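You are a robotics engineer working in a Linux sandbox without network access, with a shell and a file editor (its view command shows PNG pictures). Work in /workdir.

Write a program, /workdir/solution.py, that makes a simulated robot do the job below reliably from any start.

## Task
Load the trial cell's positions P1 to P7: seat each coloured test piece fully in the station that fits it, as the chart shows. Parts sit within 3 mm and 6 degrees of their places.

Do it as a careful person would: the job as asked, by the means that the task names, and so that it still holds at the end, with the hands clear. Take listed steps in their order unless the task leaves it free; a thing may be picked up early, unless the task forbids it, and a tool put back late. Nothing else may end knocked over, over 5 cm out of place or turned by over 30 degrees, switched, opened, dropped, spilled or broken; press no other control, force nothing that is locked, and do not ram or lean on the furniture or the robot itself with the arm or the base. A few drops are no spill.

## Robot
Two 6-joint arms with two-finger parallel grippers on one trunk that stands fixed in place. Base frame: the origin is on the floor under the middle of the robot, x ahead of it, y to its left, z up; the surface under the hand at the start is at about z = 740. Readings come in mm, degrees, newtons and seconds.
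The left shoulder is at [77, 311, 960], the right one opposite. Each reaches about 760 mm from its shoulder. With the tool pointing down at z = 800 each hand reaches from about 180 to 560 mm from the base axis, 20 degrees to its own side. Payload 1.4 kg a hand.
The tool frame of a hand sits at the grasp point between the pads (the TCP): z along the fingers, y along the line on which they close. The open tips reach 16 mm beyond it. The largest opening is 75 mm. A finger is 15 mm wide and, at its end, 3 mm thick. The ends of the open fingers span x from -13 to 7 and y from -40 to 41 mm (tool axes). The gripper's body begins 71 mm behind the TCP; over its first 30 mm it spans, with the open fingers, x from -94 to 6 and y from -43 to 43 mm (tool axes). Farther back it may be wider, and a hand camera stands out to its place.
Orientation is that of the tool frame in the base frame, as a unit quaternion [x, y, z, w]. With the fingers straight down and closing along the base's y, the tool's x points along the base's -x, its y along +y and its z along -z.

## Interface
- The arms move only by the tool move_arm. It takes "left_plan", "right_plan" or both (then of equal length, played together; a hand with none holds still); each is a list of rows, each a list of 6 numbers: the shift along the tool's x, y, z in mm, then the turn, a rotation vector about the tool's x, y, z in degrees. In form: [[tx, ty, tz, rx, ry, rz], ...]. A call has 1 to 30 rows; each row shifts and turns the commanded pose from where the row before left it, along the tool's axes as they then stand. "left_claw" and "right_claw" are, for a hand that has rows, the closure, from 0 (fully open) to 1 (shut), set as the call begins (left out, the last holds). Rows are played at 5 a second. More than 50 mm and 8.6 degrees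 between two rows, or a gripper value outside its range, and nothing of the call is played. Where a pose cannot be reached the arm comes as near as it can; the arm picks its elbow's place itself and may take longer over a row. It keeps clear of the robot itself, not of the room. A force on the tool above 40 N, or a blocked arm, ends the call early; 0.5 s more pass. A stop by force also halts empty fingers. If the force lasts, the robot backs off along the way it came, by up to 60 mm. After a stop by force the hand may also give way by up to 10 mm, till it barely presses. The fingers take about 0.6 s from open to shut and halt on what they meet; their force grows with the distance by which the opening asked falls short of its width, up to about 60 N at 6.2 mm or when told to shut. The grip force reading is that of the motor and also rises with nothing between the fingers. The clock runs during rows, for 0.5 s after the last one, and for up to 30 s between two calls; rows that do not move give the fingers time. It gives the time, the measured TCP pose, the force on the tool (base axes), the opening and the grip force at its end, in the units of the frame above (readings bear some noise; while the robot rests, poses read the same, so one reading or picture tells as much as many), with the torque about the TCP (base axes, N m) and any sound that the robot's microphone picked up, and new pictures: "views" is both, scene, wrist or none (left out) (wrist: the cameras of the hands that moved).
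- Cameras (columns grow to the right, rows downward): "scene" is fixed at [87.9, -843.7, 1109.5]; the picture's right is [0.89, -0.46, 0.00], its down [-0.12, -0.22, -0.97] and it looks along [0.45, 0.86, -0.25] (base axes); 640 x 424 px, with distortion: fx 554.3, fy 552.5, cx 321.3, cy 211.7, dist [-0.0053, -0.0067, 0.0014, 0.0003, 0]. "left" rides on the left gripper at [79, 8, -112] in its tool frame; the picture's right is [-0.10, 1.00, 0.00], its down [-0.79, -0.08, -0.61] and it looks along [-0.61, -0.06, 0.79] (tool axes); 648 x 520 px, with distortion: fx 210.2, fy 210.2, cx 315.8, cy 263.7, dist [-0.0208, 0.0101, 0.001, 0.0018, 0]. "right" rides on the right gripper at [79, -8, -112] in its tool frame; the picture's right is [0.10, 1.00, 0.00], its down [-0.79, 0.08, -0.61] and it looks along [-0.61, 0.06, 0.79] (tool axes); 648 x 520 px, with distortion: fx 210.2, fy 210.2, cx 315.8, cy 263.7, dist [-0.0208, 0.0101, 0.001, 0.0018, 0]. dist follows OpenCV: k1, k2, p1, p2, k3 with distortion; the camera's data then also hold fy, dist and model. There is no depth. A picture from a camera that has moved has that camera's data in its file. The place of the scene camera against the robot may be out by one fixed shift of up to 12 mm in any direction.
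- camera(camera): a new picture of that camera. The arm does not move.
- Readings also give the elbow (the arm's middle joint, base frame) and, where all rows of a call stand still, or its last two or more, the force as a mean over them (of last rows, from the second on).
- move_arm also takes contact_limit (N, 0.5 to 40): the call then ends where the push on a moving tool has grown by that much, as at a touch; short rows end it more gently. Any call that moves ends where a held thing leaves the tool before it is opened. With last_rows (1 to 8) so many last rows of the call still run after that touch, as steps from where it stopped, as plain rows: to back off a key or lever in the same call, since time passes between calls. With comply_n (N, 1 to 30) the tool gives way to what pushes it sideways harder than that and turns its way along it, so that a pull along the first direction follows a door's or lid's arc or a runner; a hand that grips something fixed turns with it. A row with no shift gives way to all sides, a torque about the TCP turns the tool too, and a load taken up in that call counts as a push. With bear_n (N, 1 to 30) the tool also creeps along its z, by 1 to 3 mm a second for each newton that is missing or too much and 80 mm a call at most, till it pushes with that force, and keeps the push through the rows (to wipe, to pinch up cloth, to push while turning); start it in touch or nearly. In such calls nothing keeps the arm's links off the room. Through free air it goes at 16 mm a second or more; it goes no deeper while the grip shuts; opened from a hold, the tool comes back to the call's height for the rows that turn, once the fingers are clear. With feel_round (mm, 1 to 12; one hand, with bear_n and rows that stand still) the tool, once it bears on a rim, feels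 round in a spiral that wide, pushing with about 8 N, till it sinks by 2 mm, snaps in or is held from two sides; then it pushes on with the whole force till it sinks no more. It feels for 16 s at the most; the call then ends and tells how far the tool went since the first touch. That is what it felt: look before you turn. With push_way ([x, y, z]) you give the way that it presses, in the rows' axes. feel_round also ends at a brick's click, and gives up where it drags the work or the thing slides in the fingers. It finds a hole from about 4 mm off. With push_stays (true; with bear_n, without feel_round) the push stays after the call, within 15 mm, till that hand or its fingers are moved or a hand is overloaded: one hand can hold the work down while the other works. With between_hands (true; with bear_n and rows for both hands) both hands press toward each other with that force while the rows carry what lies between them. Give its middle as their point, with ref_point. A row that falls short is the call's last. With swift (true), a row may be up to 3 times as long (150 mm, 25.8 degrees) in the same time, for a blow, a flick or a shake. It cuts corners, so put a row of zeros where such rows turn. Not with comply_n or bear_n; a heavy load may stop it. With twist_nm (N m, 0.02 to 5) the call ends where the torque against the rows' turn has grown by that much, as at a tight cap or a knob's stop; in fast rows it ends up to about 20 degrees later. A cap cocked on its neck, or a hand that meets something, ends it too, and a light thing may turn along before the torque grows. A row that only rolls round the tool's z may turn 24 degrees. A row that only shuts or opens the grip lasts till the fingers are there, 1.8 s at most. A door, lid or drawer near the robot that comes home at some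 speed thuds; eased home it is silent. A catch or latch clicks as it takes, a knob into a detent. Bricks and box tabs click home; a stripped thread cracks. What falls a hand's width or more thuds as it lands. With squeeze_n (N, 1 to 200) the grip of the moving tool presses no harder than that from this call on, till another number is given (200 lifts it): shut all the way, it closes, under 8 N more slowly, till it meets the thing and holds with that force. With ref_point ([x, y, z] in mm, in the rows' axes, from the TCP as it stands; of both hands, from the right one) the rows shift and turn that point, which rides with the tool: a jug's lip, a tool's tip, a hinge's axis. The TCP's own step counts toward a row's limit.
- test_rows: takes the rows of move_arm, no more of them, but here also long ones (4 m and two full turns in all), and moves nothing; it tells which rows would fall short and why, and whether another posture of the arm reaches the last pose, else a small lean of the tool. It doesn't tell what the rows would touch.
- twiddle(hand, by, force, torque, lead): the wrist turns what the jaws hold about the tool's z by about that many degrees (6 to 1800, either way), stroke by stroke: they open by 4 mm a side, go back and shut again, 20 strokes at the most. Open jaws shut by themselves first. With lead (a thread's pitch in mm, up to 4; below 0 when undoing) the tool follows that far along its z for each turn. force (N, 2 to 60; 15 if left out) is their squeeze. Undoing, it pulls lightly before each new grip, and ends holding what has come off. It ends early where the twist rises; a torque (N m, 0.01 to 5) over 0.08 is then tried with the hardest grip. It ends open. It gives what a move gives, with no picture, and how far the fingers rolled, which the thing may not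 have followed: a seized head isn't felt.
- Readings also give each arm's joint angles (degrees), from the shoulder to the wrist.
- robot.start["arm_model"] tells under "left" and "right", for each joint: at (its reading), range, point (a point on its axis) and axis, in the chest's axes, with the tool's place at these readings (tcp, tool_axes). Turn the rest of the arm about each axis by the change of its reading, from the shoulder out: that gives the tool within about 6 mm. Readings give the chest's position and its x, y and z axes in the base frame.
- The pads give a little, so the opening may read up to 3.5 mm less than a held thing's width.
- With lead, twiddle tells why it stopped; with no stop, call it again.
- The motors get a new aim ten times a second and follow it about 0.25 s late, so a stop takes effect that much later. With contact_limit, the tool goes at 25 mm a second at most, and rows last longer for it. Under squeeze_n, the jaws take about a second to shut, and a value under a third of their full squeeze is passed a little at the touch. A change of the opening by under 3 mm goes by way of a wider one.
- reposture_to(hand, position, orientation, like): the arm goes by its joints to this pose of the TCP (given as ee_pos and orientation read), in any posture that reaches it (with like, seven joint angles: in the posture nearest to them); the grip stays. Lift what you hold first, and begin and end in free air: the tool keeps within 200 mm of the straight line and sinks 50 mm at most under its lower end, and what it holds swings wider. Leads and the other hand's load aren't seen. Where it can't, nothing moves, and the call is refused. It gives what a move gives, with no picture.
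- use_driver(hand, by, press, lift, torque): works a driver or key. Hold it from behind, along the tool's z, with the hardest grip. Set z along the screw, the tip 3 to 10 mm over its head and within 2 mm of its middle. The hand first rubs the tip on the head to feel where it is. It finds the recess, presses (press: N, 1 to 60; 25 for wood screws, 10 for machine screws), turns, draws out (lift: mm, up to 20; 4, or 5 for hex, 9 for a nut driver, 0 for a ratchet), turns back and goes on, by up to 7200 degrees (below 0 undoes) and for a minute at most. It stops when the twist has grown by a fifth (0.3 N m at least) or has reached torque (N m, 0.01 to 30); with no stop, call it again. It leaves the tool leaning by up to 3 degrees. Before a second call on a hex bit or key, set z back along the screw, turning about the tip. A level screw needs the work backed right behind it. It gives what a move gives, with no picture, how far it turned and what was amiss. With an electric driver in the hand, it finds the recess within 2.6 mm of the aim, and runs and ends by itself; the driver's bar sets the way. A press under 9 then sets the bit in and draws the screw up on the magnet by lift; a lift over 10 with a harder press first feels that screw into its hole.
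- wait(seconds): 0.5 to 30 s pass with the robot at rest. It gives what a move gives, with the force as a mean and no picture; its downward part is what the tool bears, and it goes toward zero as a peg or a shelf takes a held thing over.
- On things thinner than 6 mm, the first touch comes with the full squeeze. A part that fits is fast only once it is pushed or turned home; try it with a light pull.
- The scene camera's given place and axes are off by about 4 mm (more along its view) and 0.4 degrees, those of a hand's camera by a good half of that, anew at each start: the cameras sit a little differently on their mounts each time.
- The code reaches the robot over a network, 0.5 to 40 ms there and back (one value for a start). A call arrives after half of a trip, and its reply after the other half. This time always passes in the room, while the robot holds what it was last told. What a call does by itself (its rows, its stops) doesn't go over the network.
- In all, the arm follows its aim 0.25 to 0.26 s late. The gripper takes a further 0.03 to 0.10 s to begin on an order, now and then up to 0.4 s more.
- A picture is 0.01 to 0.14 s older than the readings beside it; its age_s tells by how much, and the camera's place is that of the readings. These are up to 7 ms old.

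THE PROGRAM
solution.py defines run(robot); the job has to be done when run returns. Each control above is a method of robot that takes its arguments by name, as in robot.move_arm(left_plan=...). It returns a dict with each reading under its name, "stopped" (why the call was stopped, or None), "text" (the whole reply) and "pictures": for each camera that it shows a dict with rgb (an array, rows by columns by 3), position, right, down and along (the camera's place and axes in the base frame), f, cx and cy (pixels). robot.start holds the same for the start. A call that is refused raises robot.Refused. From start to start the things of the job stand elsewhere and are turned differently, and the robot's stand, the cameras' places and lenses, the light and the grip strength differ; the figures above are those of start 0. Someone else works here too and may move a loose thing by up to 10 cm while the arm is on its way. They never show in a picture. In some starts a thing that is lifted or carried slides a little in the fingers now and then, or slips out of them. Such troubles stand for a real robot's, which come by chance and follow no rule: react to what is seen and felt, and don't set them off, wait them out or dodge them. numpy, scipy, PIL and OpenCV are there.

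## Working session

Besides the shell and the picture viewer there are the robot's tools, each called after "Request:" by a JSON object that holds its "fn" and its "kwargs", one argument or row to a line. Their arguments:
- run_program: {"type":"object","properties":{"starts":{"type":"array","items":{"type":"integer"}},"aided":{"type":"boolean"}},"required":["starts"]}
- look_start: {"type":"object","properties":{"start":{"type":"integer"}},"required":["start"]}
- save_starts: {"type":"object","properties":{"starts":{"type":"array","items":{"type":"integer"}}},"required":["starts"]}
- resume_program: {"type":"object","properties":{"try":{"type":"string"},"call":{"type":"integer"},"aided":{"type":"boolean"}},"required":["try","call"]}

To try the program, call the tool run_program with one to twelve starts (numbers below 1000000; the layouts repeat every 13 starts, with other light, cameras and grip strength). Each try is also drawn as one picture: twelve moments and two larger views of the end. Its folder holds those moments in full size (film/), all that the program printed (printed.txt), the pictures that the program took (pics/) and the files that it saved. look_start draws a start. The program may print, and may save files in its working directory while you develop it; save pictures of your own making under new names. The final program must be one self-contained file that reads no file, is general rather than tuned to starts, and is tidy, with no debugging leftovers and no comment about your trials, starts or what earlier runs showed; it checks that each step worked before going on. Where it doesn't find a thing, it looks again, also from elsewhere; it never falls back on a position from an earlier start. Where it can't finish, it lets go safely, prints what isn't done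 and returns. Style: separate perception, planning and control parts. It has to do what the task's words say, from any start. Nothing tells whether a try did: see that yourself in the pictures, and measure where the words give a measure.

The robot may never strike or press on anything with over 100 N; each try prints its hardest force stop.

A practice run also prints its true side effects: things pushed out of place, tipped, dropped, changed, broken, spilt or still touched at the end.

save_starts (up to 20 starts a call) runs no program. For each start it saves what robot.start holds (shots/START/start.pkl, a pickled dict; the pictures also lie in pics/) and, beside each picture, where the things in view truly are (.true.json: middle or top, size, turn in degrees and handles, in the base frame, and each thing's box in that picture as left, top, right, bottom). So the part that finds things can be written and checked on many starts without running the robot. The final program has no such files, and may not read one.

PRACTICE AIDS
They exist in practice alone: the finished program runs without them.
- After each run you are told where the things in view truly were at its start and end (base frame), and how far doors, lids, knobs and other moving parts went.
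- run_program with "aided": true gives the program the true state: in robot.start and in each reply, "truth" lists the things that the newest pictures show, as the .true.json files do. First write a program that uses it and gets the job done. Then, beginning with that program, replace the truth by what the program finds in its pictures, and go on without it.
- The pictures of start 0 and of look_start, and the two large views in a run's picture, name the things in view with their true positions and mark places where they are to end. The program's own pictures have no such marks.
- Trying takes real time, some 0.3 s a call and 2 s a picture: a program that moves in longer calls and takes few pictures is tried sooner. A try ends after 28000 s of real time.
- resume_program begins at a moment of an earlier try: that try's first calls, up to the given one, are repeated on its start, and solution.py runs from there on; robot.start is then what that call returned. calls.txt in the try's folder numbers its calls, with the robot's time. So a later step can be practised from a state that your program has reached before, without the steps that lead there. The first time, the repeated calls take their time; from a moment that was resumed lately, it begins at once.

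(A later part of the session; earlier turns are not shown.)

```bash
cd /workdir; cat src/60_job.py
```

```text
# ============================================================================================= job

SEATED, SQUARE = 2.2, 3.3   # height over its seat and turn from it up to which a piece counts as home
ATTEMPTS = 6
SEARCH_SLANTS = (0, 25, -25) * 5


class Job:
    def __init__(self, robot):
        self.robot = robot
        arms = {hand: Arm(robot, hand) for hand in SIDES}
        self.observer = Observer(robot.start, arms)
        self.places = self.observer.places
        self.planner = Planner(self.observer.calibration, self.places)
        self.hands = {hand: Hand(arm, self.observer, self.planner) for hand, arm in arms.items()}

    def seated(self, piece):
        if piece not in self.places or not piece.in_station(self.places[piece]):
            return False
        off = piece.off_seat(self.places[piece])
        return off[Z] < SEATED and norm(off[3:]) < SQUARE

    @property
    def loose(self):
        return [piece for piece in PIECES if not self.seated(piece)]

    def use(self, name):
        """Hands the work to one arm; the other one goes out of its way."""
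        if any(hand.piece for hand in self.hands.values()):
            raise Mishap("a hand still holds a piece")
        self.hands[other_hand(name)].park()
        return self.hands[name]

    # ---- looking

    def scene_view(self):
        return self.observer.scene_view(self.robot.camera(camera="scene")["pictures"]["scene"])

    def look_at(self, name, target, distance, turn=0., lean=20.):
        """A view of a point from one hand, or None if the arm cannot get one."""
        tool = self.planner.viewpoint(name, target, distance, turn, lean)
        if tool is None:
            return None
        hand = self.use(name)
        hand.travel(tool, 50.)
        hand.arm.open(FULL_OPENING)
        return hand.look()

    def look_near(self, target, distance, turn=0., lean=20.):
        """A view of a point from the nearest hand that can get one, or None."""
        views = (self.look_at(name, target, distance, turn, lean) for name in self.planner.nearest_first(target))
        return next(filter(None, views), None)

    def survey(self):
        """Finds the cell, calibrates each arm on it and notes where the pieces stand."""
        pictures = self.robot.start["pictures"]
        self.observer.guess_cell([self.observer.view(name, picture) for name, picture in pictures.items()])
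        for name in SIDES:
            self.observer.hand_view(name, pictures[name])
        for name, side in SIDES.items():
            for target, turn, lean in (((110, 0, 0), 0, 35), ((-40, 150 * side, 0), 50 * side, 10),
                                       ((30, 330 * side, 0), -40 * side, 25)):
                view = self.attempt(self.look_at, name, target, 220, turn, lean)
                if view and self.observer.knows(name):
                    self.observer.take_note(view, PIECES, anywhere=True)
        self.planner.hands = [name for name in SIDES if self.observer.knows(name)]
        dbg("surveyed", self)

    def views_for(self, piece, slant):
        """Views in which a lost piece may show: where it was last, then the whole table."""
        hint = self.observer.hints.get(piece)
        places = [] if hint is None else [((*hint[:2], 0), 120, turn) for turn in (0, 45, -45)]
        places += [(target, 200, 0) for target in self.planner.search_targets(hint)]
        for count, (target, distance, turn) in enumerate(places):
            yield self.attempt(self.look_near, target, distance, turn + slant)
            if count == 0:
                yield self.scene_view()

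    def plainly_seen(self, piece):
        """Whether a piece is known to be home, or to lie on the open table with nothing to lean on."""
        return self.seated(piece) or (piece in self.places and off_plate(self.places[piece][:3, 3]) > 45)

    def examine(self, piece, place, slant):
        """Looks at a place from three sides, as a piece may lie there in any way."""
        views = []
        for turn, lean in ((0, 0), (50, 25), (-50, 25)):
            view = self.attempt(self.look_near, (*place[:2], 10), 110, turn + slant, lean)
            if view:
                views.append(view)
                self.observer.look_for(view, piece)
            if self.plainly_seen(piece):
                return
        self.observer.locate(views, piece, place)

    def search(self, piece, slant):
        examined = []
        for view in filter(None, self.views_for(piece, slant)):
            self.observer.look_for(view, piece)
            for place in [self.places[piece][:3, 3]] if piece in self.places else self.observer.glimpses(view, piece):
                if not self.plainly_seen(piece) and all(norm(place - other) > 40 for other in examined):
                    examined.append(place)
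                    self.examine(piece, place, slant)
                if piece in self.places:
                    return
        raise Mishap(f"the {piece.name} is nowhere to be seen")

    def neighbours(self, piece):
        """The other loose pieces near a piece, the nearest first."""
        gaps = {other: norm(self.places[other][:3, 3] - self.places[piece][:3, 3]) for other in self.places
                if other is not piece and not other.in_station(self.places[other])}
        return [other for other in sorted(gaps, key=gaps.get) if gaps[other] < 200]

    def scout(self, piece):
        """Takes a closer look at the pieces round a piece, if any was seen only from afar."""
        sightings = self.observer.sightings
        for other in self.neighbours(piece):
            if other in sightings and sightings[other].grain > 1.35:
                view = self.look_near(self.places[other][:3, 3], 110)
                if view:
                    self.observer.take_note(view, [piece, *self.neighbours(piece)])

    def confirm(self, piece, views=()):
        """Looks at a piece in its station, from one side after another, till it is seen to be home."""
        self.observer.forget(piece)
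        further = (self.look_near(piece.seat[:3, 3], 90, turn, 45) for turn in (25, -25))
        for view in filter(None, chain(views, further)):
            if self.observer.check_station(view, piece) and self.seated(piece):
                return

    def inspect(self):
        """Looks over the loaded stations once more."""
        doubtful = [piece for piece in PIECES if self.seated(piece)]
        for piece in doubtful[1::3]:
            view = self.look_near(piece.seat[:3, 3], 130) if piece in doubtful else None
            if view:
                doubtful = [other for other in doubtful if view.grain(other.seat) > 1.4
                            or not (self.observer.check_station(view, other) and self.seated(other))]
        for piece in doubtful:
            self.confirm(piece)

    # ---- handling

    def approach(self, piece, planning, plan):
        """Brings a hand over a piece, wherever that has got to meanwhile; returns the plan for it."""
        for _ in range(ATTEMPTS):
            if plan is None:
                raise Mishap(f"no grip reaches the {piece.name} where it now is")
            dbg("plan", self, piece, plan)
            hand, planned = self.use(plan.hand), self.places[piece]
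            hand.travel(plan.hover)
            hand.arm.open(plan.pinch.opening)
            view = hand.look()
            self.observer.take_note(view, self.neighbours(piece))
            sighting = self.observer.find_again(view, piece)
            if sighting is None:
                self.observer.forget(piece)
                raise Mishap(f"the {piece.name} is not where it was")
            self.observer.note(piece, sighting)
            change = sighting.pose @ inv(piece.like(planned, sighting.pose))
            adapted = change @ plan.tool
            if norm(adapted[:3, 3] - plan.tool[:3, 3]) < 10 and norm(vector_of(change)[3:]) < 8:
                room, plan.tool = self.planner.grasp_room(plan, piece), adapted
                if self.planner.grasp_room(plan, piece) > min(room - 1, LEAST_CLEARANCE - .5):
                    return plan
            plan = planning(piece)
        raise Mishap(f"the {piece.name} does not stay put")

    def transfer(self, piece, planning, plan):
        """One pick and place, with a look at where the piece has ended."""
        plan = self.approach(piece, planning, plan)
        hand = self.hands[plan.hand]
        hand.pick(piece, plan)
        if plan.goal is None:
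            hand.insert()
            self.confirm(piece, [hand.look()])
        else:
            hand.put_down(plan.goal)
            self.observer.take_note(hand.look(), [piece])

    def advance(self, piece):
        """Does the next thing that brings a piece nearer to its seat; tells whether there was one."""
        self.scout(piece)
        plan = self.planner.plan_transfer(piece)
        blocker = self.planner.blocker_of(piece, plan, self.neighbours(piece))
        dbg("blocker", blocker)
        if blocker:
            self.transfer(blocker, self.planner.plan_shift, self.planner.plan_shift(blocker))
        elif plan:
            self.transfer(piece, self.planner.plan_transfer, plan)
        else:
            print(f"no grip reaches the {piece.name}")
        dbg("NOTE no grip" if not (blocker or plan) else "blocker", None)
        return bool(blocker or plan)

    def free_hands(self):
        """Draws both hands into free air; a piece that is still held is set down on the table."""
        for hand in self.hands.values():
            hand.back_off()
        for hand in self.hands.values():
            if hand.piece is not None:
                hand.put_down()

    def attempt(self, step, *arguments):
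        """The result of a step; after a mishap the hands are got free and the result is None."""
        for action in (partial(step, *arguments), *[self.free_hands] * 4):
            try:
                return action()
            except (Mishap, self.robot.Refused, ValueError, cv2.error) as mishap:
                dbg("MISHAP", mishap)
                print(mishap)

    def load(self, piece):
        """Goes on with a piece till it is seated. After a mishap it is looked for anew, from other sides."""
        went_well, dead_ends = True, 0
        for slant in SEARCH_SLANTS:
            if not (went_well and piece in self.places):
                self.observer.forget(piece)
                self.attempt(self.search, piece, slant)
            if self.seated(piece):
                return
            went_well = piece in self.places and self.attempt(self.advance, piece)
            dead_ends += went_well is False
            if dead_ends == 3:
                return

    def run(self):
        self.survey()
        for _ in range(2):
            for piece in self.loose:
                self.load(piece)
            self.attempt(self.inspect)
            if not self.loose:
                break
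        for hand in self.hands.values():
            self.attempt(hand.park)
        missing = ", ".join(piece.name for piece in self.loose)
        print(f"Not done: not seated are {missing}." if missing else "All seven pieces are seated.")


def run(robot):
    dbg("start", robot)
    Job(robot).run()
```

```bash
cd /workdir; python3 dev/sm.py 034 120 | cut -c1-220 | head -220
```

```text
== 034_start120
  80 slug l l30 w34+24 c0.4 hp G33.2 uuu L-1 7 1 1 in(0.2 0.3 0.8)  Ssl.90(0.7)
 142 block r l20 w28+24 c11.7 RELAY hp G27.7 u L2 1
 207 block l l60 w38+12 c7.5 hpp G37.5 ?
   !!251.3 NOTE astray [ 0.2 -0.2 -1.8  1.7  0.1  0. ]
     uuuu L0 16 16 in(0.1 -0.0 16.7) uu L0 18 3 0 in(-0.4 0.4 1.3)  Sbl.87(0.9)
 317 bush l l50 w34+24 c1.6 hp G32.8 uu L-3 18 1 -0 in(0.4 -0.1 -0.0)  Sbu.93(0.0)
 404 plug l l40 w26+24 c0.9 hp G25.3 ?uu L-1 4 1 in(0.1 0.3 0.6)  Spl.74(-0.0)
 467 shaft l l55 w30+24 c11.9 hp G29.3 u
   !!520.3 NOTE creep [-0.   0.2 -1.  -0.1  0.1 -0. ]
     uu
   !!526.0 NOTE creep [ 0.   0.7 -1.3  1.1  0.3 -0. ]
     u L-4 7 -0 in(0.5 0.3 -0.0)  Ssh.94(0.5 r-7 -0.1]) Ssh.88(0.3 r-7 -0.2]) Ssh.91(0.6 r-8 0.4])
 568 shaft l l66 w30+24 c21.4  Ssh.93(0.4 r-8 -0.1])hpp G29.3 uuu L0 8 -0 in(1.3 0.3 0.1)  Ssh.91(0.4 r0 0.1])
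 634 key l l10 w16+24 c20.7 RELAY hp G15.4 u L1 0
 701 key r l65 w46+12 c16.6 hp G45.0 uu
   !!760.0 NOTE creep [-0.  -0.3  0.9 -0.5 -1.1  0. ]
     uuu L1 13 13 in(-0.5 -0.6 13.6) uu L-1 14 14 in(-0.9 -0.2 13.9) uuu L-0 14 14 in(-0.8 -0.3 13.8) uu L1 14 15 in(-1.7 0.7 14.6) uu L1 14 14 in(-0.3 -0.1 14.0) uu L-0 17 17 in(-5.1 5.5 17.0) uu L1 14 14 in(-0.3 -0.3 1
   !!946.4 MISHAP the purple key does not go into its station
     u L0 -4 S-
 998 key r l65 w46+12 c16.3 hp G45.0 uu L1 16 16 in(-6.5 2.4 16.2) uuu L-0 15 14 in(-1.9 0.9 14.9) uuu L1 14 13 13 in(-1.0 0.1 14.1) uu L1 14 14 in(-1.4 0.4 14.6) 
   !!1140.6 NOTE astray [ 0.1 -0.3  1.8 -0.2  0.2  0. ]
     uu L-1 1 0 in(-0.1 -0.0 0.8) 
   !!1161.2 NOTE astray [-0.1  2.  -0.6 -1.1 -0.1 -0.2]
      Ske.94(1.6)
1161 link r l40 w24+24 c3.9 hp G23.3 uu L0 3 1 1 in(-0.5 -0.1 0.8)  Sli.88(0.0) Ssl.93(1.0) Sbl.85(1.2) Sbu.81(-0.2) Spl.70(-0.1) Ssh.95(-0.0 r1 -0.1]) Sli.85(0.3) Ske.88(0.6)
the purple key does not go into its station
All seven pieces are seated.
```

```bash
cd /workdir; cat src/50_control.py; cat src/35_observer.py
```

```text
# ========================================================================================= control

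STIFFNESS = np.array([1400., 1400., 1400., 700., 175., 175.])   # N mm per degree
FRICTION = np.array([.45, 1.47, .88, .93, .82, .78])  # how far a command must lead each joint to keep it going
SHAKE = np.array([1.22, 1.22, -1.25, 1.13, 1.22, 1.03])   # the lead that starts it, in parts of that
SHOULDER_ONLY, WRIST_ONLY = np.array([0, 1, 0, 0, 0, 0]), np.array([0, 0, 0, 1, 1, 1])
TAP_GAIN = np.array([1, 1, 1, .55, .4, .33])          # turn of a joint per degree by which a tap exceeds its friction
CREEP = .9      # a joint that gives this much under taps on others is not commanded as it is taken to be
ASTRAY = 1.7    # a joint this far from its aim is held back, or its command is not what it is taken for
STILL = [0.] * 6


def resampled(path, costs, parts):
    """Points at these fractions of a path, measured by the costs of its steps."""
    way = np.r_[0, np.cumsum(costs + 1e-9)]
    return np.stack([np.interp(parts * way[-1], way, column) for column in path.T], -1)


def pose_from(position, quaternion):
    return pose_of(np.r_[position, Rotation.from_quat(quaternion).as_rotvec(degrees=True)])


def joints_in(reply, hand):
    """The joint angles that best fit both the rounded angles and the noisy pose of a reply."""
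    tool = pose_from(reply[f"{hand}_ee_pos"], reply[f"{hand}_orientation"])
    joints = np.delete(reply[f"{hand}_joint angles"], 2)
    miss, slopes = with_slopes(lambda trials: vector_of(inv(tool) @ tool_at(hand, trials)), joints)
    return joints - least_squares(slopes, miss, [.15] * 3 + [.07] * 3, [.03] * 6)


class Arm:
    """One soft arm, driven by its joint readings against the friction in its joints."""

    def __init__(self, robot, hand):
        self.robot, self.hand = robot, hand
        self.droop = np.array([0, .25, .3, 0, 0, 0])       # where the joints come to rest, from the command
        self.taps = np.tile([1., 1., 1., 1.3, 1.05, 1.], (2, 1))   # the least tap that turns each joint, either way
        self.weight, self.gripped = 0., None               # of the held piece, and the opening on it
        self.read(robot.start)
        self.anchor()

    @property
    def lag(self):
        return np.clip(self.joints - self.command, -2 * FRICTION, 2 * FRICTION)

    @property
    def has_lost(self):
        return self.gripped is not None and self.opening < self.gripped / 2

    def bend(self, joints, force):
        """How far the joints give under a force on the tool (N, base axes)."""
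        slopes = with_slopes(lambda trials: tool_at(self.hand, trials)[..., :3, 3], joints)[1]
        return np.degrees(force @ slopes) / STIFFNESS

    def friction(self, joints):
        """The joints' friction, which grows with the load on them."""
        loads = np.ones(joints.shape)
        loads[..., 1:3] = gravity_levers(self.hand, joints)[..., :2]
        return FRICTION * np.maximum(loads, .6) + .17 * np.abs(self.bend(joints, self.weight * UP))

    def rest_command(self, joints):
        """The command under which the joints stand at these angles with no help from friction."""
        return joints - self.droop - self.bend(joints, -self.weight * UP)

    # ---- talking to the robot

    def read(self, reply):
        self.joints, self.opening = joints_in(reply, self.hand), reply[f"{self.hand}_gripper_width"]
        self.reply = reply

    def anchor(self):
        """Sets the commanded pose, which the robot does not tell and a stop changes, to a known one."""
        for _ in range(2):
            position, joints = self.reply[f"{self.hand}_ee_pos"], self.reply[f"{self.hand}_joint angles"]
            turn = np.round(self.reply[f"{self.hand}_orientation"], 2).tolist()
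            self.commanded = pose_from(position, turn)
            with suppress(self.robot.Refused):
                self.read(self.robot.reposture_to(hand=self.hand, position=position, orientation=turn, like=joints))
            dbg("anchor", self)
            if not self.reply["stopped"]:
                break
        self.command = joints_for(self.hand, self.commanded)

    def send(self, rows, **options):
        for first in range(0, len(rows), 30):
            self.read(self.robot.move_arm(**{f"{self.hand}_plan": rows[first:first + 30]}, **options))
            dbg("sent", self)
            if self.reply["stopped"]:
                raise Mishap(f"the {self.hand} arm was stopped: {self.reply['stopped']}")
        if self.has_lost:
            raise Mishap(f"the {self.hand} hand has lost its piece")

    def play(self, commands):
        """Sends joint commands, one a row. The robot keeps two decimals of a row, so these are summed."""
        commands = np.clip(commands, JOINT_RANGE[0] - [0, 0, 4, 0, 0, 0], JOINT_RANGE[1])
        rows = []
        for aim in tool_at(self.hand, commands):
            start = self.commanded
            change = vector_of(inv(start) @ aim)
            count = int(max(norm(change[:3]) / 49, norm(change[3:]) / 8.4)) + 1
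            for part in range(1, count + 1):
                rows.append(vector_of(inv(self.commanded) @ start @ pose_of(change * part / count)).round(2).tolist())
                self.commanded = self.commanded @ pose_of(rows[-1])
        self.command = commands[-1]
        self.send(rows)

    # ---- moving against friction

    def follow(self, path, speed=1.):
        """Goes along a joint path, with the commands leading by what friction takes; tells whether it arrived."""
        steps = np.diff(tool_at(self.hand, path)[:, :3, 3], axis=0)
        costs = np.maximum(norm(steps, axis=1) / 30, norm(np.diff(path, axis=0), axis=1) / 5.5) / speed
        count = int(costs.sum()) + 4
        pace = np.minimum(np.minimum(np.arange(count) + 1, np.arange(count)[::-1] + .5), 3)
        aims = resampled(path, costs, np.r_[0, np.cumsum(pace)] / pace.sum())
        ways = np.clip(np.diff(aims, axis=0) / (.03 * pace[:, None]), -1, 1)
        commands = self.rest_command(aims[1:]) + ways * self.friction(aims[1:])
        self.play(np.vstack([commands, commands[-1]]))
        dbg("follow", self, path, ways[-1])
        arrived = np.abs(self.joints - path[-1]).max() < ASTRAY
        if not arrived:
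            dbg("NOTE astray", self.joints - path[-1])
            self.anchor()
        return arrived

    def shake(self, joints, strengths, force=0 * UP):
        """Stays at these joint angles, or presses from them, with a shake that frees the joints from friction."""
        beats = np.r_[strengths * (-1) ** (np.arange(len(strengths)) // 2), 0]
        self.play(self.rest_command(joints) + self.bend(joints, force) + beats[:, None] * SHAKE * self.friction(joints))
        dbg("shake", self, joints, strengths, force)

    def settle(self, joints):
        """Comes to rest at these joint angles, in free air."""
        self.shake(joints, np.linspace(1.25, .55, 12))
        if np.abs(self.joints - joints).max() < ASTRAY:
            self.droop = np.clip(self.droop + .25 * np.clip(self.joints - joints, -.6, .6), -1, 1)
        else:
            dbg("NOTE astray in settle", self.joints - joints)
            self.anchor()

    def tap(self, change):
        """Turns the wrist joints a little by one short pulse, and learns how hard a pulse must be."""
        change = np.clip(change, -.6, .6) * WRIST_ONLY * (np.abs(change) > .05)
        way, before, rest = np.sign(change), self.joints, self.rest_command(self.joints)
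        which = (way > 0).astype(int), np.arange(6)
        self.play(np.array([rest + way * self.taps[which] + change / TAP_GAIN, rest + change]))
        dbg("tap", self, change, self.taps[which], before)
        short = np.clip(.6 * way * (before + change - self.joints) / TAP_GAIN, -.4, .4)
        self.taps[which] = np.clip(self.taps[which] + short, .5, 2.2)

    def swing(self, angle):
        """Turns the shoulder alone, slowly; friction holds the other joints as they are."""
        aims = self.joints + np.linspace(0, angle, int(abs(angle) / .35) + 3)[:, None] * SHOULDER_ONLY
        self.play(self.rest_command(aims) + np.sign(angle) * self.friction(aims) * SHOULDER_ONLY)
        dbg("swing", self, angle, aims[0])

    def relax(self, joints, force):
        """Stops bearing the piece, and shakes off the strain that friction keeps in the arm, all but this force."""
        self.weight = 0.
        self.shake(joints, np.linspace(1., .3, 8), force)

    def open(self, opening):
        self.weight, self.gripped = 0., None
        self.send([STILL], **{f"{self.hand}_claw": 1 - min(opening / FULL_OPENING, 1)})

    def grip(self):
        self.send([STILL], **{f"{self.hand}_claw": 1.})

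    def picture(self):
        return self.robot.camera(camera=self.hand)["pictures"][self.hand]


def solids_of(places, without=None):
    return [solid.placed(pose) for piece, pose in places.items() if piece is not without
            for solid in piece.shape.solids]


def squared_up(piece, held, pinch):
    """The pose in the tool that a piece takes when the jaws close on it with this pinch."""
    lines = held[:3, :3] @ piece.symmetries[:, :3, :3] @ pinch.turn[:3, Y]
    line = lines[lines[:, Y].argmax()]
    axis = np.cross(line, EYE[:3, Y])
    turned = pose_of(np.r_[0, 0, 0, unit(axis) * np.degrees(np.arcsin(norm(axis)))]) @ held
    return moved(turned, [0, -turned[Y, 3], 0])


class Grasp:
    """The pose of a held piece in the tool, with its covariance about the piece's middle.

    Jaws that stand wider than the pinch is have caught the piece askew, by its corners."""

    def __init__(self, pose, pinch, opening):
        twist = np.r_[0, 0, 0, pose[:3, Z]] * (3 if pinch.on_corners or opening > pinch.width + .3 else 0)
        self.pose = pose
        self.covariance = spread(1, .3, 1, .3, .6, .3) + np.outer(twist, twist)
        self.slide = spread(3, .4, 3, .4, 2.5, .4) + np.outer(twist, twist)

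    def update(self, seen, noise):
        """Takes in a measured change; one that is too large for chance means that the piece has slid."""
        slid = seen @ np.linalg.solve(self.covariance + noise, seen) > 16
        covariance = self.covariance + self.slide * (2 if slid else .002)
        gain = covariance @ inv(covariance + noise)
        self.pose, self.covariance = changed(self.pose, pose_of(gain @ seen)), covariance - gain @ covariance
        dbg("slid", slid)


class Observer:
    """Keeps what the cameras have told: the calibration and the places of the pieces."""

    def __init__(self, start, arms):
        self.arms, self.places, self.sightings = arms, {}, {}
        self.hints = {}     # where each piece was when it was lost from sight
        self.whites = {name: white_of(picture) for name, picture in start["pictures"].items()}
        self.mounts = {hand: find_mount(View(start["pictures"][hand], self.whites[hand]),
                                        tool_at(hand, arm.joints), arm.opening) for hand, arm in arms.items()}
        self.calibration = Calibration()
        self.scene_pose = None

    def view(self, camera, picture):
        """A view whose pose is still the one that the robot gave, in the base frame."""
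        view = View(picture, self.whites[camera])
        solids = list(STAND)
        for hand, arm in self.arms.items():
            links = arm_solids(hand, arm.joints + self.calibration.joint_error(hand, arm.joints))
            solids += links[:1] if hand == camera else links
        if camera in self.arms:
            arm, mount = self.arms[camera], self.mounts[camera]
            view.pose = self.calibration.cell @ self.calibration.tool(camera, arm.joints, arm.lag) @ mount
            view.robot = [solid.placed(inv(mount)) for solid in hand_solids(arm.opening)]
        view.robot += [solid.placed(inv(view.pose)) for solid in solids]
        return view

    def guess_cell(self, views):
        """Starts the calibration from the blue plate that these base-frame views show."""
        level = shift(400, 0, PLATE_ABOVE_FLOOR)
        for view in views:
            view.pose = inv(level) @ view.pose
        self.calibration.restart(level @ find_plate(views))

    def scene_view(self, picture):
        view = self.view("scene", picture)
        view.pose = inv(self.calibration.cell) @ view.pose
        if self.scene_pose is None:
            self.scene_pose = search_cell(view)
        if self.scene_pose is not None:
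            view.pose, view.registered = self.scene_pose, True
        return view

    def hand_view(self, hand, picture, piece=None, held=None, learn=True):
        """A view from a hand, which may hold a piece, fitted to the cell where enough of that shows."""
        arm, mount, view = self.arms[hand], self.mounts[hand], self.view(hand, picture)
        expected, covariance = self.calibration.camera(hand, arm.joints, arm.lag, mount)
        view.pose = expected
        blockers = [solid.placed(inv(expected)) for solid in solids_of(self.places, piece)]
        if piece is not None:
            blockers += [solid.placed(inv(mount) @ held) for solid in piece.shape.solids]
        fit = fit_cell(view, covariance, blockers)
        view.registered = fit is not None
        dbg("view", self, hand, view, fit, expected, picture)
        if view.registered:
            view.pose = expected @ inv(fit.change)
            if learn:
                self.calibration.add(hand, arm.joints, arm.lag, mount, view.pose, fit.information)
        return view

    def knows(self, hand):
        return bool(self.calibration.sightings[hand])

    def spot(self, view, piece, anywhere=False):
        """Looks for a loose piece near its last place, or anywhere; returns the sighting."""
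        last = self.places.get(piece)
        near = None if anywhere or last is None else last[:3, 3]
        sighting = find_piece(view, piece, solids_of(self.places, piece), near)
        dbg("spot", view, piece, sighting)
        return sighting if sighting and sighting.score > (.78 if piece.hue is None else .66) else None

    def track(self, view, piece):
        """A close sighting of a piece that should still be where it was last seen, or None.

        One that other things hide is taken to be as it was. Against a ground as dark as itself
        a piece shows few edges; its colour then vouches for it."""
        others, tint = solids_of(self.places, piece), view.tint(piece)
        pose, fit = refine_piece(view, piece, self.places[piece], spread(3, 3, .7, .3, .3, 3), (7, 5, 3, 2, 2),
                                 others, tint)
        tracked = Sighting(pose, fit.quality * (fit.count > 25), view.grain(pose), self.lies_flat(piece))
        dbg("track", view, piece, tracked)
        if fit.count < 50 and piece in self.sightings:
            return self.sightings[piece]
        if tracked.score > (HELD_QUALITY if tracked.flat else PIECE_QUALITY):
            return tracked
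        vouched = tint is not None and colour_share(view, piece, pose, others, tint) > .75
        return self.spot(view, piece) or (tracked if tracked.score > (.25 if vouched else .45) else None)

    def find_again(self, view, piece):
        """A sighting of a piece that was noted before and may have been moved since, or None."""
        if piece.in_station(self.places[piece]):
            return self.sightings[piece] if self.check_station(view, piece) else None
        return (self.lies_flat(piece) and self.spot(view, piece)) or self.track(view, piece)

    def lies_flat(self, piece):
        return piece not in self.sightings or self.sightings[piece].flat

    def glimpses(self, view, piece):
        """Places where a view shows something of a piece's colour or shape, the likeliest first."""
        others = solids_of(self.places, piece)
        places = colour_patches(view, piece, view.marks_of(piece)[0] * ~view.cover(others, grow=2), WHOLE_TABLE)
        if piece.hue is None:
            doubtful = find_piece(view, piece, others)
            places += [doubtful.pose[:3, 3]] if doubtful and doubtful.score > .6 else []
            places = [place for place in places if view.grain(shift(*place)) < 2]
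        dbg("glimpses", piece.name, places)
        return sorted(places, key=lambda place: norm(place - self.hints.get(piece, place)))

    def locate(self, views, piece, place):
        """Notes a piece that these views show near a place, in whatever way it lies."""
        sighting = locate_piece(views, piece, place, solids_of(self.places, piece))
        if sighting:
            self.note(piece, sighting)

    def take_note(self, view, pieces, anywhere=False):
        """Updates the places of these loose pieces from a view, where it is the better witness."""
        for piece in filter(self.lies_flat, pieces):
            new, old = self.spot(view, piece, anywhere), self.sightings.get(piece)
            if new is None:
                continue
            elsewhere = old is not None and norm(new.pose[:3, 3] - old.pose[:3, 3]) > 40
            if old is None or new.worth > old.worth or (elsewhere and not anywhere and new.score > .85):
                self.note(piece, new)

    def look_for(self, view, piece):
        """Notes a piece if a view shows it in its station or anywhere else."""
        if not self.check_station(view, piece):
            self.take_note(view, [piece], anywhere=True)

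    def note(self, piece, sighting):
        self.places[piece], self.sightings[piece] = sighting.pose, sighting

    def forget(self, piece):
        if piece in self.places:
            self.hints[piece] = self.places.pop(piece)[:3, 3]
        self.sightings.pop(piece, None)

    def refine_grasp(self, view, hand, piece, grasp):
        """Brings what is known of a held piece's pose in the tool up to date with a picture."""
        mount, tint, middle = self.mounts[hand], view.tint(piece), shift(*grasp.pose[:3, 3])
        near = [solid.placed(inv(view.pose)) for solid in (*CELL.solids, *solids_of(self.places, piece))]

        def fit_from(start, reaches):
            return fit_edges(view, piece.shape, inv(mount) @ middle, inv(middle) @ grasp.pose, grasp.slide, reaches,
                             near, tint, start)

        fit = fit_from(None, (5, 3, 2, 2))
        if fit.quality < HELD_QUALITY:
            fits = [fit_from((x, 0, z, 0, 0, 0), (5, 4, 3, 2, 2)) for x in (-5, 0, 5) for z in (-4, 0, 5, 11)]
            other = max(fits, key=lambda fit: fit.quality - .004 * norm(vector_of(fit.change)))
            fit = other if other.quality > fit.quality + .06 else fit
        if fit.quality > PIECE_QUALITY and fit.count > 25:
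            sight = np.r_[unit(middle[:3, 3] - mount[:3, 3]), 0, 0, 0]
            noise = 3 * inv(fit.information + inv(grasp.slide)) + .7 * np.outer(sight, sight)
            noise += spread(.2, .2, .2, .5, 2, .5)
            grasp.update(vector_of(fit.change), noise)
        dbg("held", self, view, hand, piece, grasp, fit)

    def check_station(self, view, piece):
        """Looks whether a piece stands in its station, at whatever depth, and notes it if so."""
        others, tint, sightings = solids_of(self.places, piece), view.tint(piece), []
        axes = np.kron(np.eye(2), piece.seat[:3, :3])
        freedom = axes @ spread(.4, .4, 5, 5 if piece.rolls else 1, 1, 1) @ axes.T
        rolls = (0, -15, 15) if piece.rolls else (0,)
        for height, roll in product(np.arange(0, piece.stroke + 3, 5), rolls if view.registered else ()):
            pose, fit = refine_piece(view, piece, piece.seat @ shift(z=height) @ spin(X, roll), freedom,
                                     (5, 4, 3, 2, 2), others, tint)
            likeness = fit.quality if tint is None else colour_share(view, piece, pose, others, tint)
            if likeness > .62 and fit.quality > .45 and fit.count > 25 and piece.in_station(pose):
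                score = (likeness + fit.quality) / 2 - .003 * abs(piece.off_seat(pose)[Z])
                sightings.append(Sighting(pose, score, view.grain(pose)))
        if sightings:
            self.note(piece, max(sightings, key=lambda sighting: sighting.score))
        dbg("station", view, piece, self.sightings[piece] if sightings else None)
        return bool(sightings)
```

```bash
cd /workdir; cat dev/hooks.py; cat dev/t_resume.py; grep -n "key" runs/034_start120/printed.txt | head -30; ls runs/034_start120
```

```text
import os,pickle,time,atexit,traceback
cv2.setNumThreads(1)
np.set_printoptions(precision=1,suppress=True,linewidth=170)
_S=dict(t=0,n=0,log=[],views=0,robot=None)
def _out(*a):
    with open('log.txt','a') as f: print(f"{_S['t']:6.1f}",*a,file=f)
def _rec(*a):
    with open('rec.pkl','ab') as f: pickle.dump((_S['t'],)+a,f)
def _crop(view,piece,pose,tag):
    """pose: piece in cell"""
    uv=view.project(pose[None,:3,3])[0];r=int(np.clip(55*view.focal[0]/max(norm(pose[:3,3]-view.pose[:3,3]),60),25,90))
    k=300/(2*r);M=np.array([[k,0,150-k*uv[0]],[0,k,150-k*uv[1]]])
    im=cv2.warpAffine(view.image,M,(300,300),flags=cv2.INTER_CUBIC).clip(0,255);im=(255*(im/255)**.7).astype(np.uint8)
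    for shape,P,col in((CELL,EYE,(0,255,255)),(piece.shape,pose,(0,255,0) if piece.hue!=135 else (255,0,0))):
        pts=shape.edges_seen_from((inv(P)@view.pose)[:3,3])[0];loc=carry(inv(view.pose)@P,pts);ok=view.shows(loc)
        for s in list(view.robot)+([x.placed(inv(view.pose)@pose) for x in piece.shape.solids] if shape is CELL else []): ok&=~s.hides(np.zeros(3),loc)
        for p in view.pixels(loc[ok])*k+M[:,2]:
            if np.abs(p).max()<400: cv2.circle(im,tuple((p*8).astype(int)),4,col,-1,cv2.LINE_AA,3)
    cv2.putText(im,f"{_S['views']} {tag}",(3,14),0,.45,(255,255,0));os.makedirs('dbg',exist_ok=True)
    _S['n']+=1;cv2.imwrite(f"dbg/{_S['n']:03d}_v{_S['views']}_{tag.split()[0]}_{piece.name.split()[-1]}.jpg",im[...,::-1])
def _truth(piece):
    for t in _S.get('truth') or []:
        if t['name'].split()[-1]==piece.name.split()[-1]: return f"T{t['centre']} y{t['yaw']} t{t['tilt']}"
    return ''
def dbg(kind,*a):
    if kind=='start':
        r=_S['robot']=a[0]
        if 'truth' in r.start:
            cam=r.camera
            def camera(**k):
                rep=cam(**k);_S['truth']=rep.get('truth');return rep
            try: r.camera=camera
            except Exception as e: _out('nohook',e)
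        return
    if kind in('fit','slid'):
        _S[kind]=a[0];return
    if _S['robot'] is None: return
    if kind=='sent':
        arm=a[0];_S['t']=arm.reply['t']
        _rec('sent',arm.hand,arm.joints,arm.command,arm.reply[arm.hand+'_wrist_force'],arm.reply[arm.hand+'_moment'],arm.weight,arm.opening)
        if arm.reply['stopped']: _out('STOP',arm.reply['text'][:400])
    elif kind=='anchor':
        if a[0].reply.get('stopped'): _out('NOTE anchor stopped',a[0].reply['stopped'])
    elif kind=='mount': _out('mount',vector_of(a[0].change),round(a[0].quality,2))
    elif kind=='view':
        ob,hand,view,fit,exp,pic=a;_S['views']+=1;arm=ob.arms[hand];fit=_S['fit']
        _out(f"v{_S['views']} {hand[0]} q{fit.quality:.2f} n{fit.count}",vector_of(fit.change),'' if view.registered else 'UNREG')
        _rec('view',_S['views'],hand,{**{k:v for k,v in pic.items() if k!='rgb'},'png':cv2.imencode('.png',pic['rgb'])[1]},ob.whites[hand],exp@inv(fit.change) if view.registered else exp,fit.information,view.registered,ob.mounts[hand],arm.joints,arm.command,arm.opening,{p.name:v for p,v in ob.places.items()},ob.calibration.values)
    elif kind=='spot':
        view,piece,s=a
        if s is not None and s.grain<1.1: _crop(view,piece,s.pose,f'spot {s.score:.2f}');_out('  spot',piece.name,f'{s.score:.2f}',vector_of(s.pose));_rec('spot',_S['views'],piece.name,s.pose,s.score)
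    elif kind=='track':
        view,piece,s=a;_crop(view,piece,s.pose,f'track {s.score:.2f}');_out('  track',piece.name,f'{s.score:.2f}',vector_of(s.pose),_truth(piece));_rec('track',_S['views'],piece.name,s.pose,s.score)
    elif kind=='held':
        ob,view,hand,piece,g,fit=a;slid=_S.pop('slid',None);g=held=g.pose;q=fit.quality;change=fit.change;P=view.pose@inv(ob.mounts[hand])@held
        _crop(view,piece,P,f'held {q:.2f}');_out(f'  held q{q:.2f} chg',vector_of(change),'SLID' if slid else '',P[:3,3],_truth(piece));_rec('held',_S['views'],piece.name,held,g,q,slid,_S.get('truth'))
    elif kind=='station':
        view,piece,s=a;pose,q=(s.pose,s.score) if s else (piece.seat,0);_crop(view,piece,pose,f'station {q:.2f}');_out('  STATION',piece.name,f'q{q:.2f} g{view.grain(pose):.1f}',piece.off_seat(pose),_truth(piece));_rec('station',_S['views'],piece.name,pose,q)
    elif kind=='follow':
        arm,aim,ways=a;_rec('follow',arm.hand,aim,ways,arm.joints,arm.command,arm.weight,arm.gripped)
    elif kind=='shake':
        arm,q,st,f=a;_rec('shake',arm.hand,q,st,f,arm.joints,arm.command,arm.weight,arm.droop.copy())
    elif kind=='tap':
        arm,ch,tp,bf=a;_rec('tap',arm.hand,ch,tp,bf,arm.joints,arm.command)
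    elif kind=='swing':
        arm,an,bf=a;_rec('swing',arm.hand,an,bf,arm.joints,arm.command,arm.weight)
    elif kind=='pick': _out('  pick',a[0].name,f'h{a[1]:.0f}',a[2])
    elif kind=='gripped':
        hand,piece,plan,before=a;_out('GRIP',piece.name,hand.arm.opening,'want',plan.pinch.width,'at',before[:3,3]);_rec('gripped',piece.name,before,hand.arm.opening)
    elif kind in('line_up','inside','lowered','pressed'): _out(' ',kind,a[1],'F',a[0].arm.reply[a[0].name+'_wrist_force']);_rec(kind,a[0].piece.name,a[1])
    elif kind=='located':
        views,piece,pose,score,_=a;_out('NOTE located',piece.name,f'{score:.2f}',pose[:3,3],pose[2,:3],len(views),_truth(piece));_rec('located',piece.name,pose,score,_S.get('truth'))
        for v in views: _crop(v,piece,pose,f'located {score:.2f}')
    elif kind=='glimpses':
        if a[1]: _out('NOTE glimpses',a[0],np.array(a[1])[:,:2].round().tolist())
    elif kind=='MISHAP':
        _out('MISHAP',a[0])
        if not isinstance(a[0],Mishap): _out('NOTE',traceback.format_exc())
    elif kind=='blocker':
        if a[0]: _out('NOTE blocker',a[0].name)
    elif kind=='plan':
        job,piece,plan=a;_out('PLAN',piece.name,plan.hand,f'lean {np.degrees(np.arccos(-plan.tool[2,2])):.0f} w{plan.pinch.width:.0f}+{plan.pinch.room:.0f} c{plan.cost:.1f}',plan.tool[:3,3],'->',None if plan.goal is None else plan.goal[:3,3])
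    elif kind=='surveyed':
        j=a[0];c=j.observer.calibration;_out('cell',c.values[:6],'L',c.values[6:15],'R',c.values[21:30])
        for p,s in j.observer.sightings.items(): _out('  ',p.name,(c.cell@s.pose)[:3,3],f'{s.score:.2f} {s.grain:.1f}')
    else: _out(kind,*a)

_DROP=None
if _DROP:
    _follow=Arm.follow;_tj=Hand.travel_to_joints;_S['dropped']={}
    def _travel(self,joints,margin=TRAVEL_CLEARANCE):
        p=self.piece
        if p is not None and _S['dropped'].get(p,0)<_DROP.get('each',1) and np.abs(joints-self.arm.joints).max()>10:
            self.trim=np.zeros(6);self.arm.anchor()
            path=self.planner.carrying_route(self.name,self.arm.joints,joints,self.arm.opening,p,self.held)
            path=resampled(path,norm(np.diff(self.calibration.tool(self.name,path)[:,:3,3],axis=0),axis=1),np.linspace(0,1,100))
            M=(self.calibration.tool(self.name,path)@self.held)[:,:3,3]
            over=np.flatnonzero(PLATE.distance(at_height(M[:,:2],0))<10);over=over[over>2]
            if len(over):
                k=int(np.random.default_rng().choice(over));_S['dropped'][p]=_S['dropped'].get(p,0)+1
                self.arm.follow(path[:k+1],.4);g=self.arm.gripped
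                _out('NOTE inject drop',p.name,(self.tool@self.held)[:3,3])
                self.arm.open(g+4);self.arm.send([STILL]*3);self.arm.gripped=g;self.arm.grip()
        return _tj(self,joints,margin)
    Hand.travel_to_joints=_travel
    _load=Job.load;_S['loaded']=set()
    def _ld(self,piece):
        if piece not in _S['loaded'] and PIECES.index(piece) in _DROP.get('only',range(7)): _S['loaded'].add(piece);_load(self,piece)
    Job.load=_ld
    _vf=Job.views_for
    def _views(self,piece,slant):
        for n,v in enumerate(_vf(self,piece,slant)):
            _out('  truth',piece.name,_truth(piece));_rec('truth',piece.name,_S.get('truth'))
            yield v
            if n>=_DROP.get('views',99): return
    Job.views_for=_views

class _Proxy:
    def __init__(s, r):
        s._r = r
        start = dict(r.wait(seconds=.5)); pics = {}
        for c in ('scene', 'left', 'right'): pics.update(r.camera(camera=c)['pictures'])
        s.start = {**start, 'pictures': pics}
    def __getattr__(s, k): return getattr(s._r, k)
def run(robot):
    p = _Proxy(robot); dbg('start', p)
    job = Job(p); job.survey()
    for q in PIECES[:6]: job.observer.note(q, Sighting(q.seat, 1., 1.))
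    link = PIECES[6]; job.observer.forget(link); job.observer.hints[link] = np.array([-132., -181., -1.])
    _BODY_
1:the purple key does not go into its station
calls.txt
dbg
film
film.png
log.txt
pics
printed.txt
rec.pkl
solution.py
```

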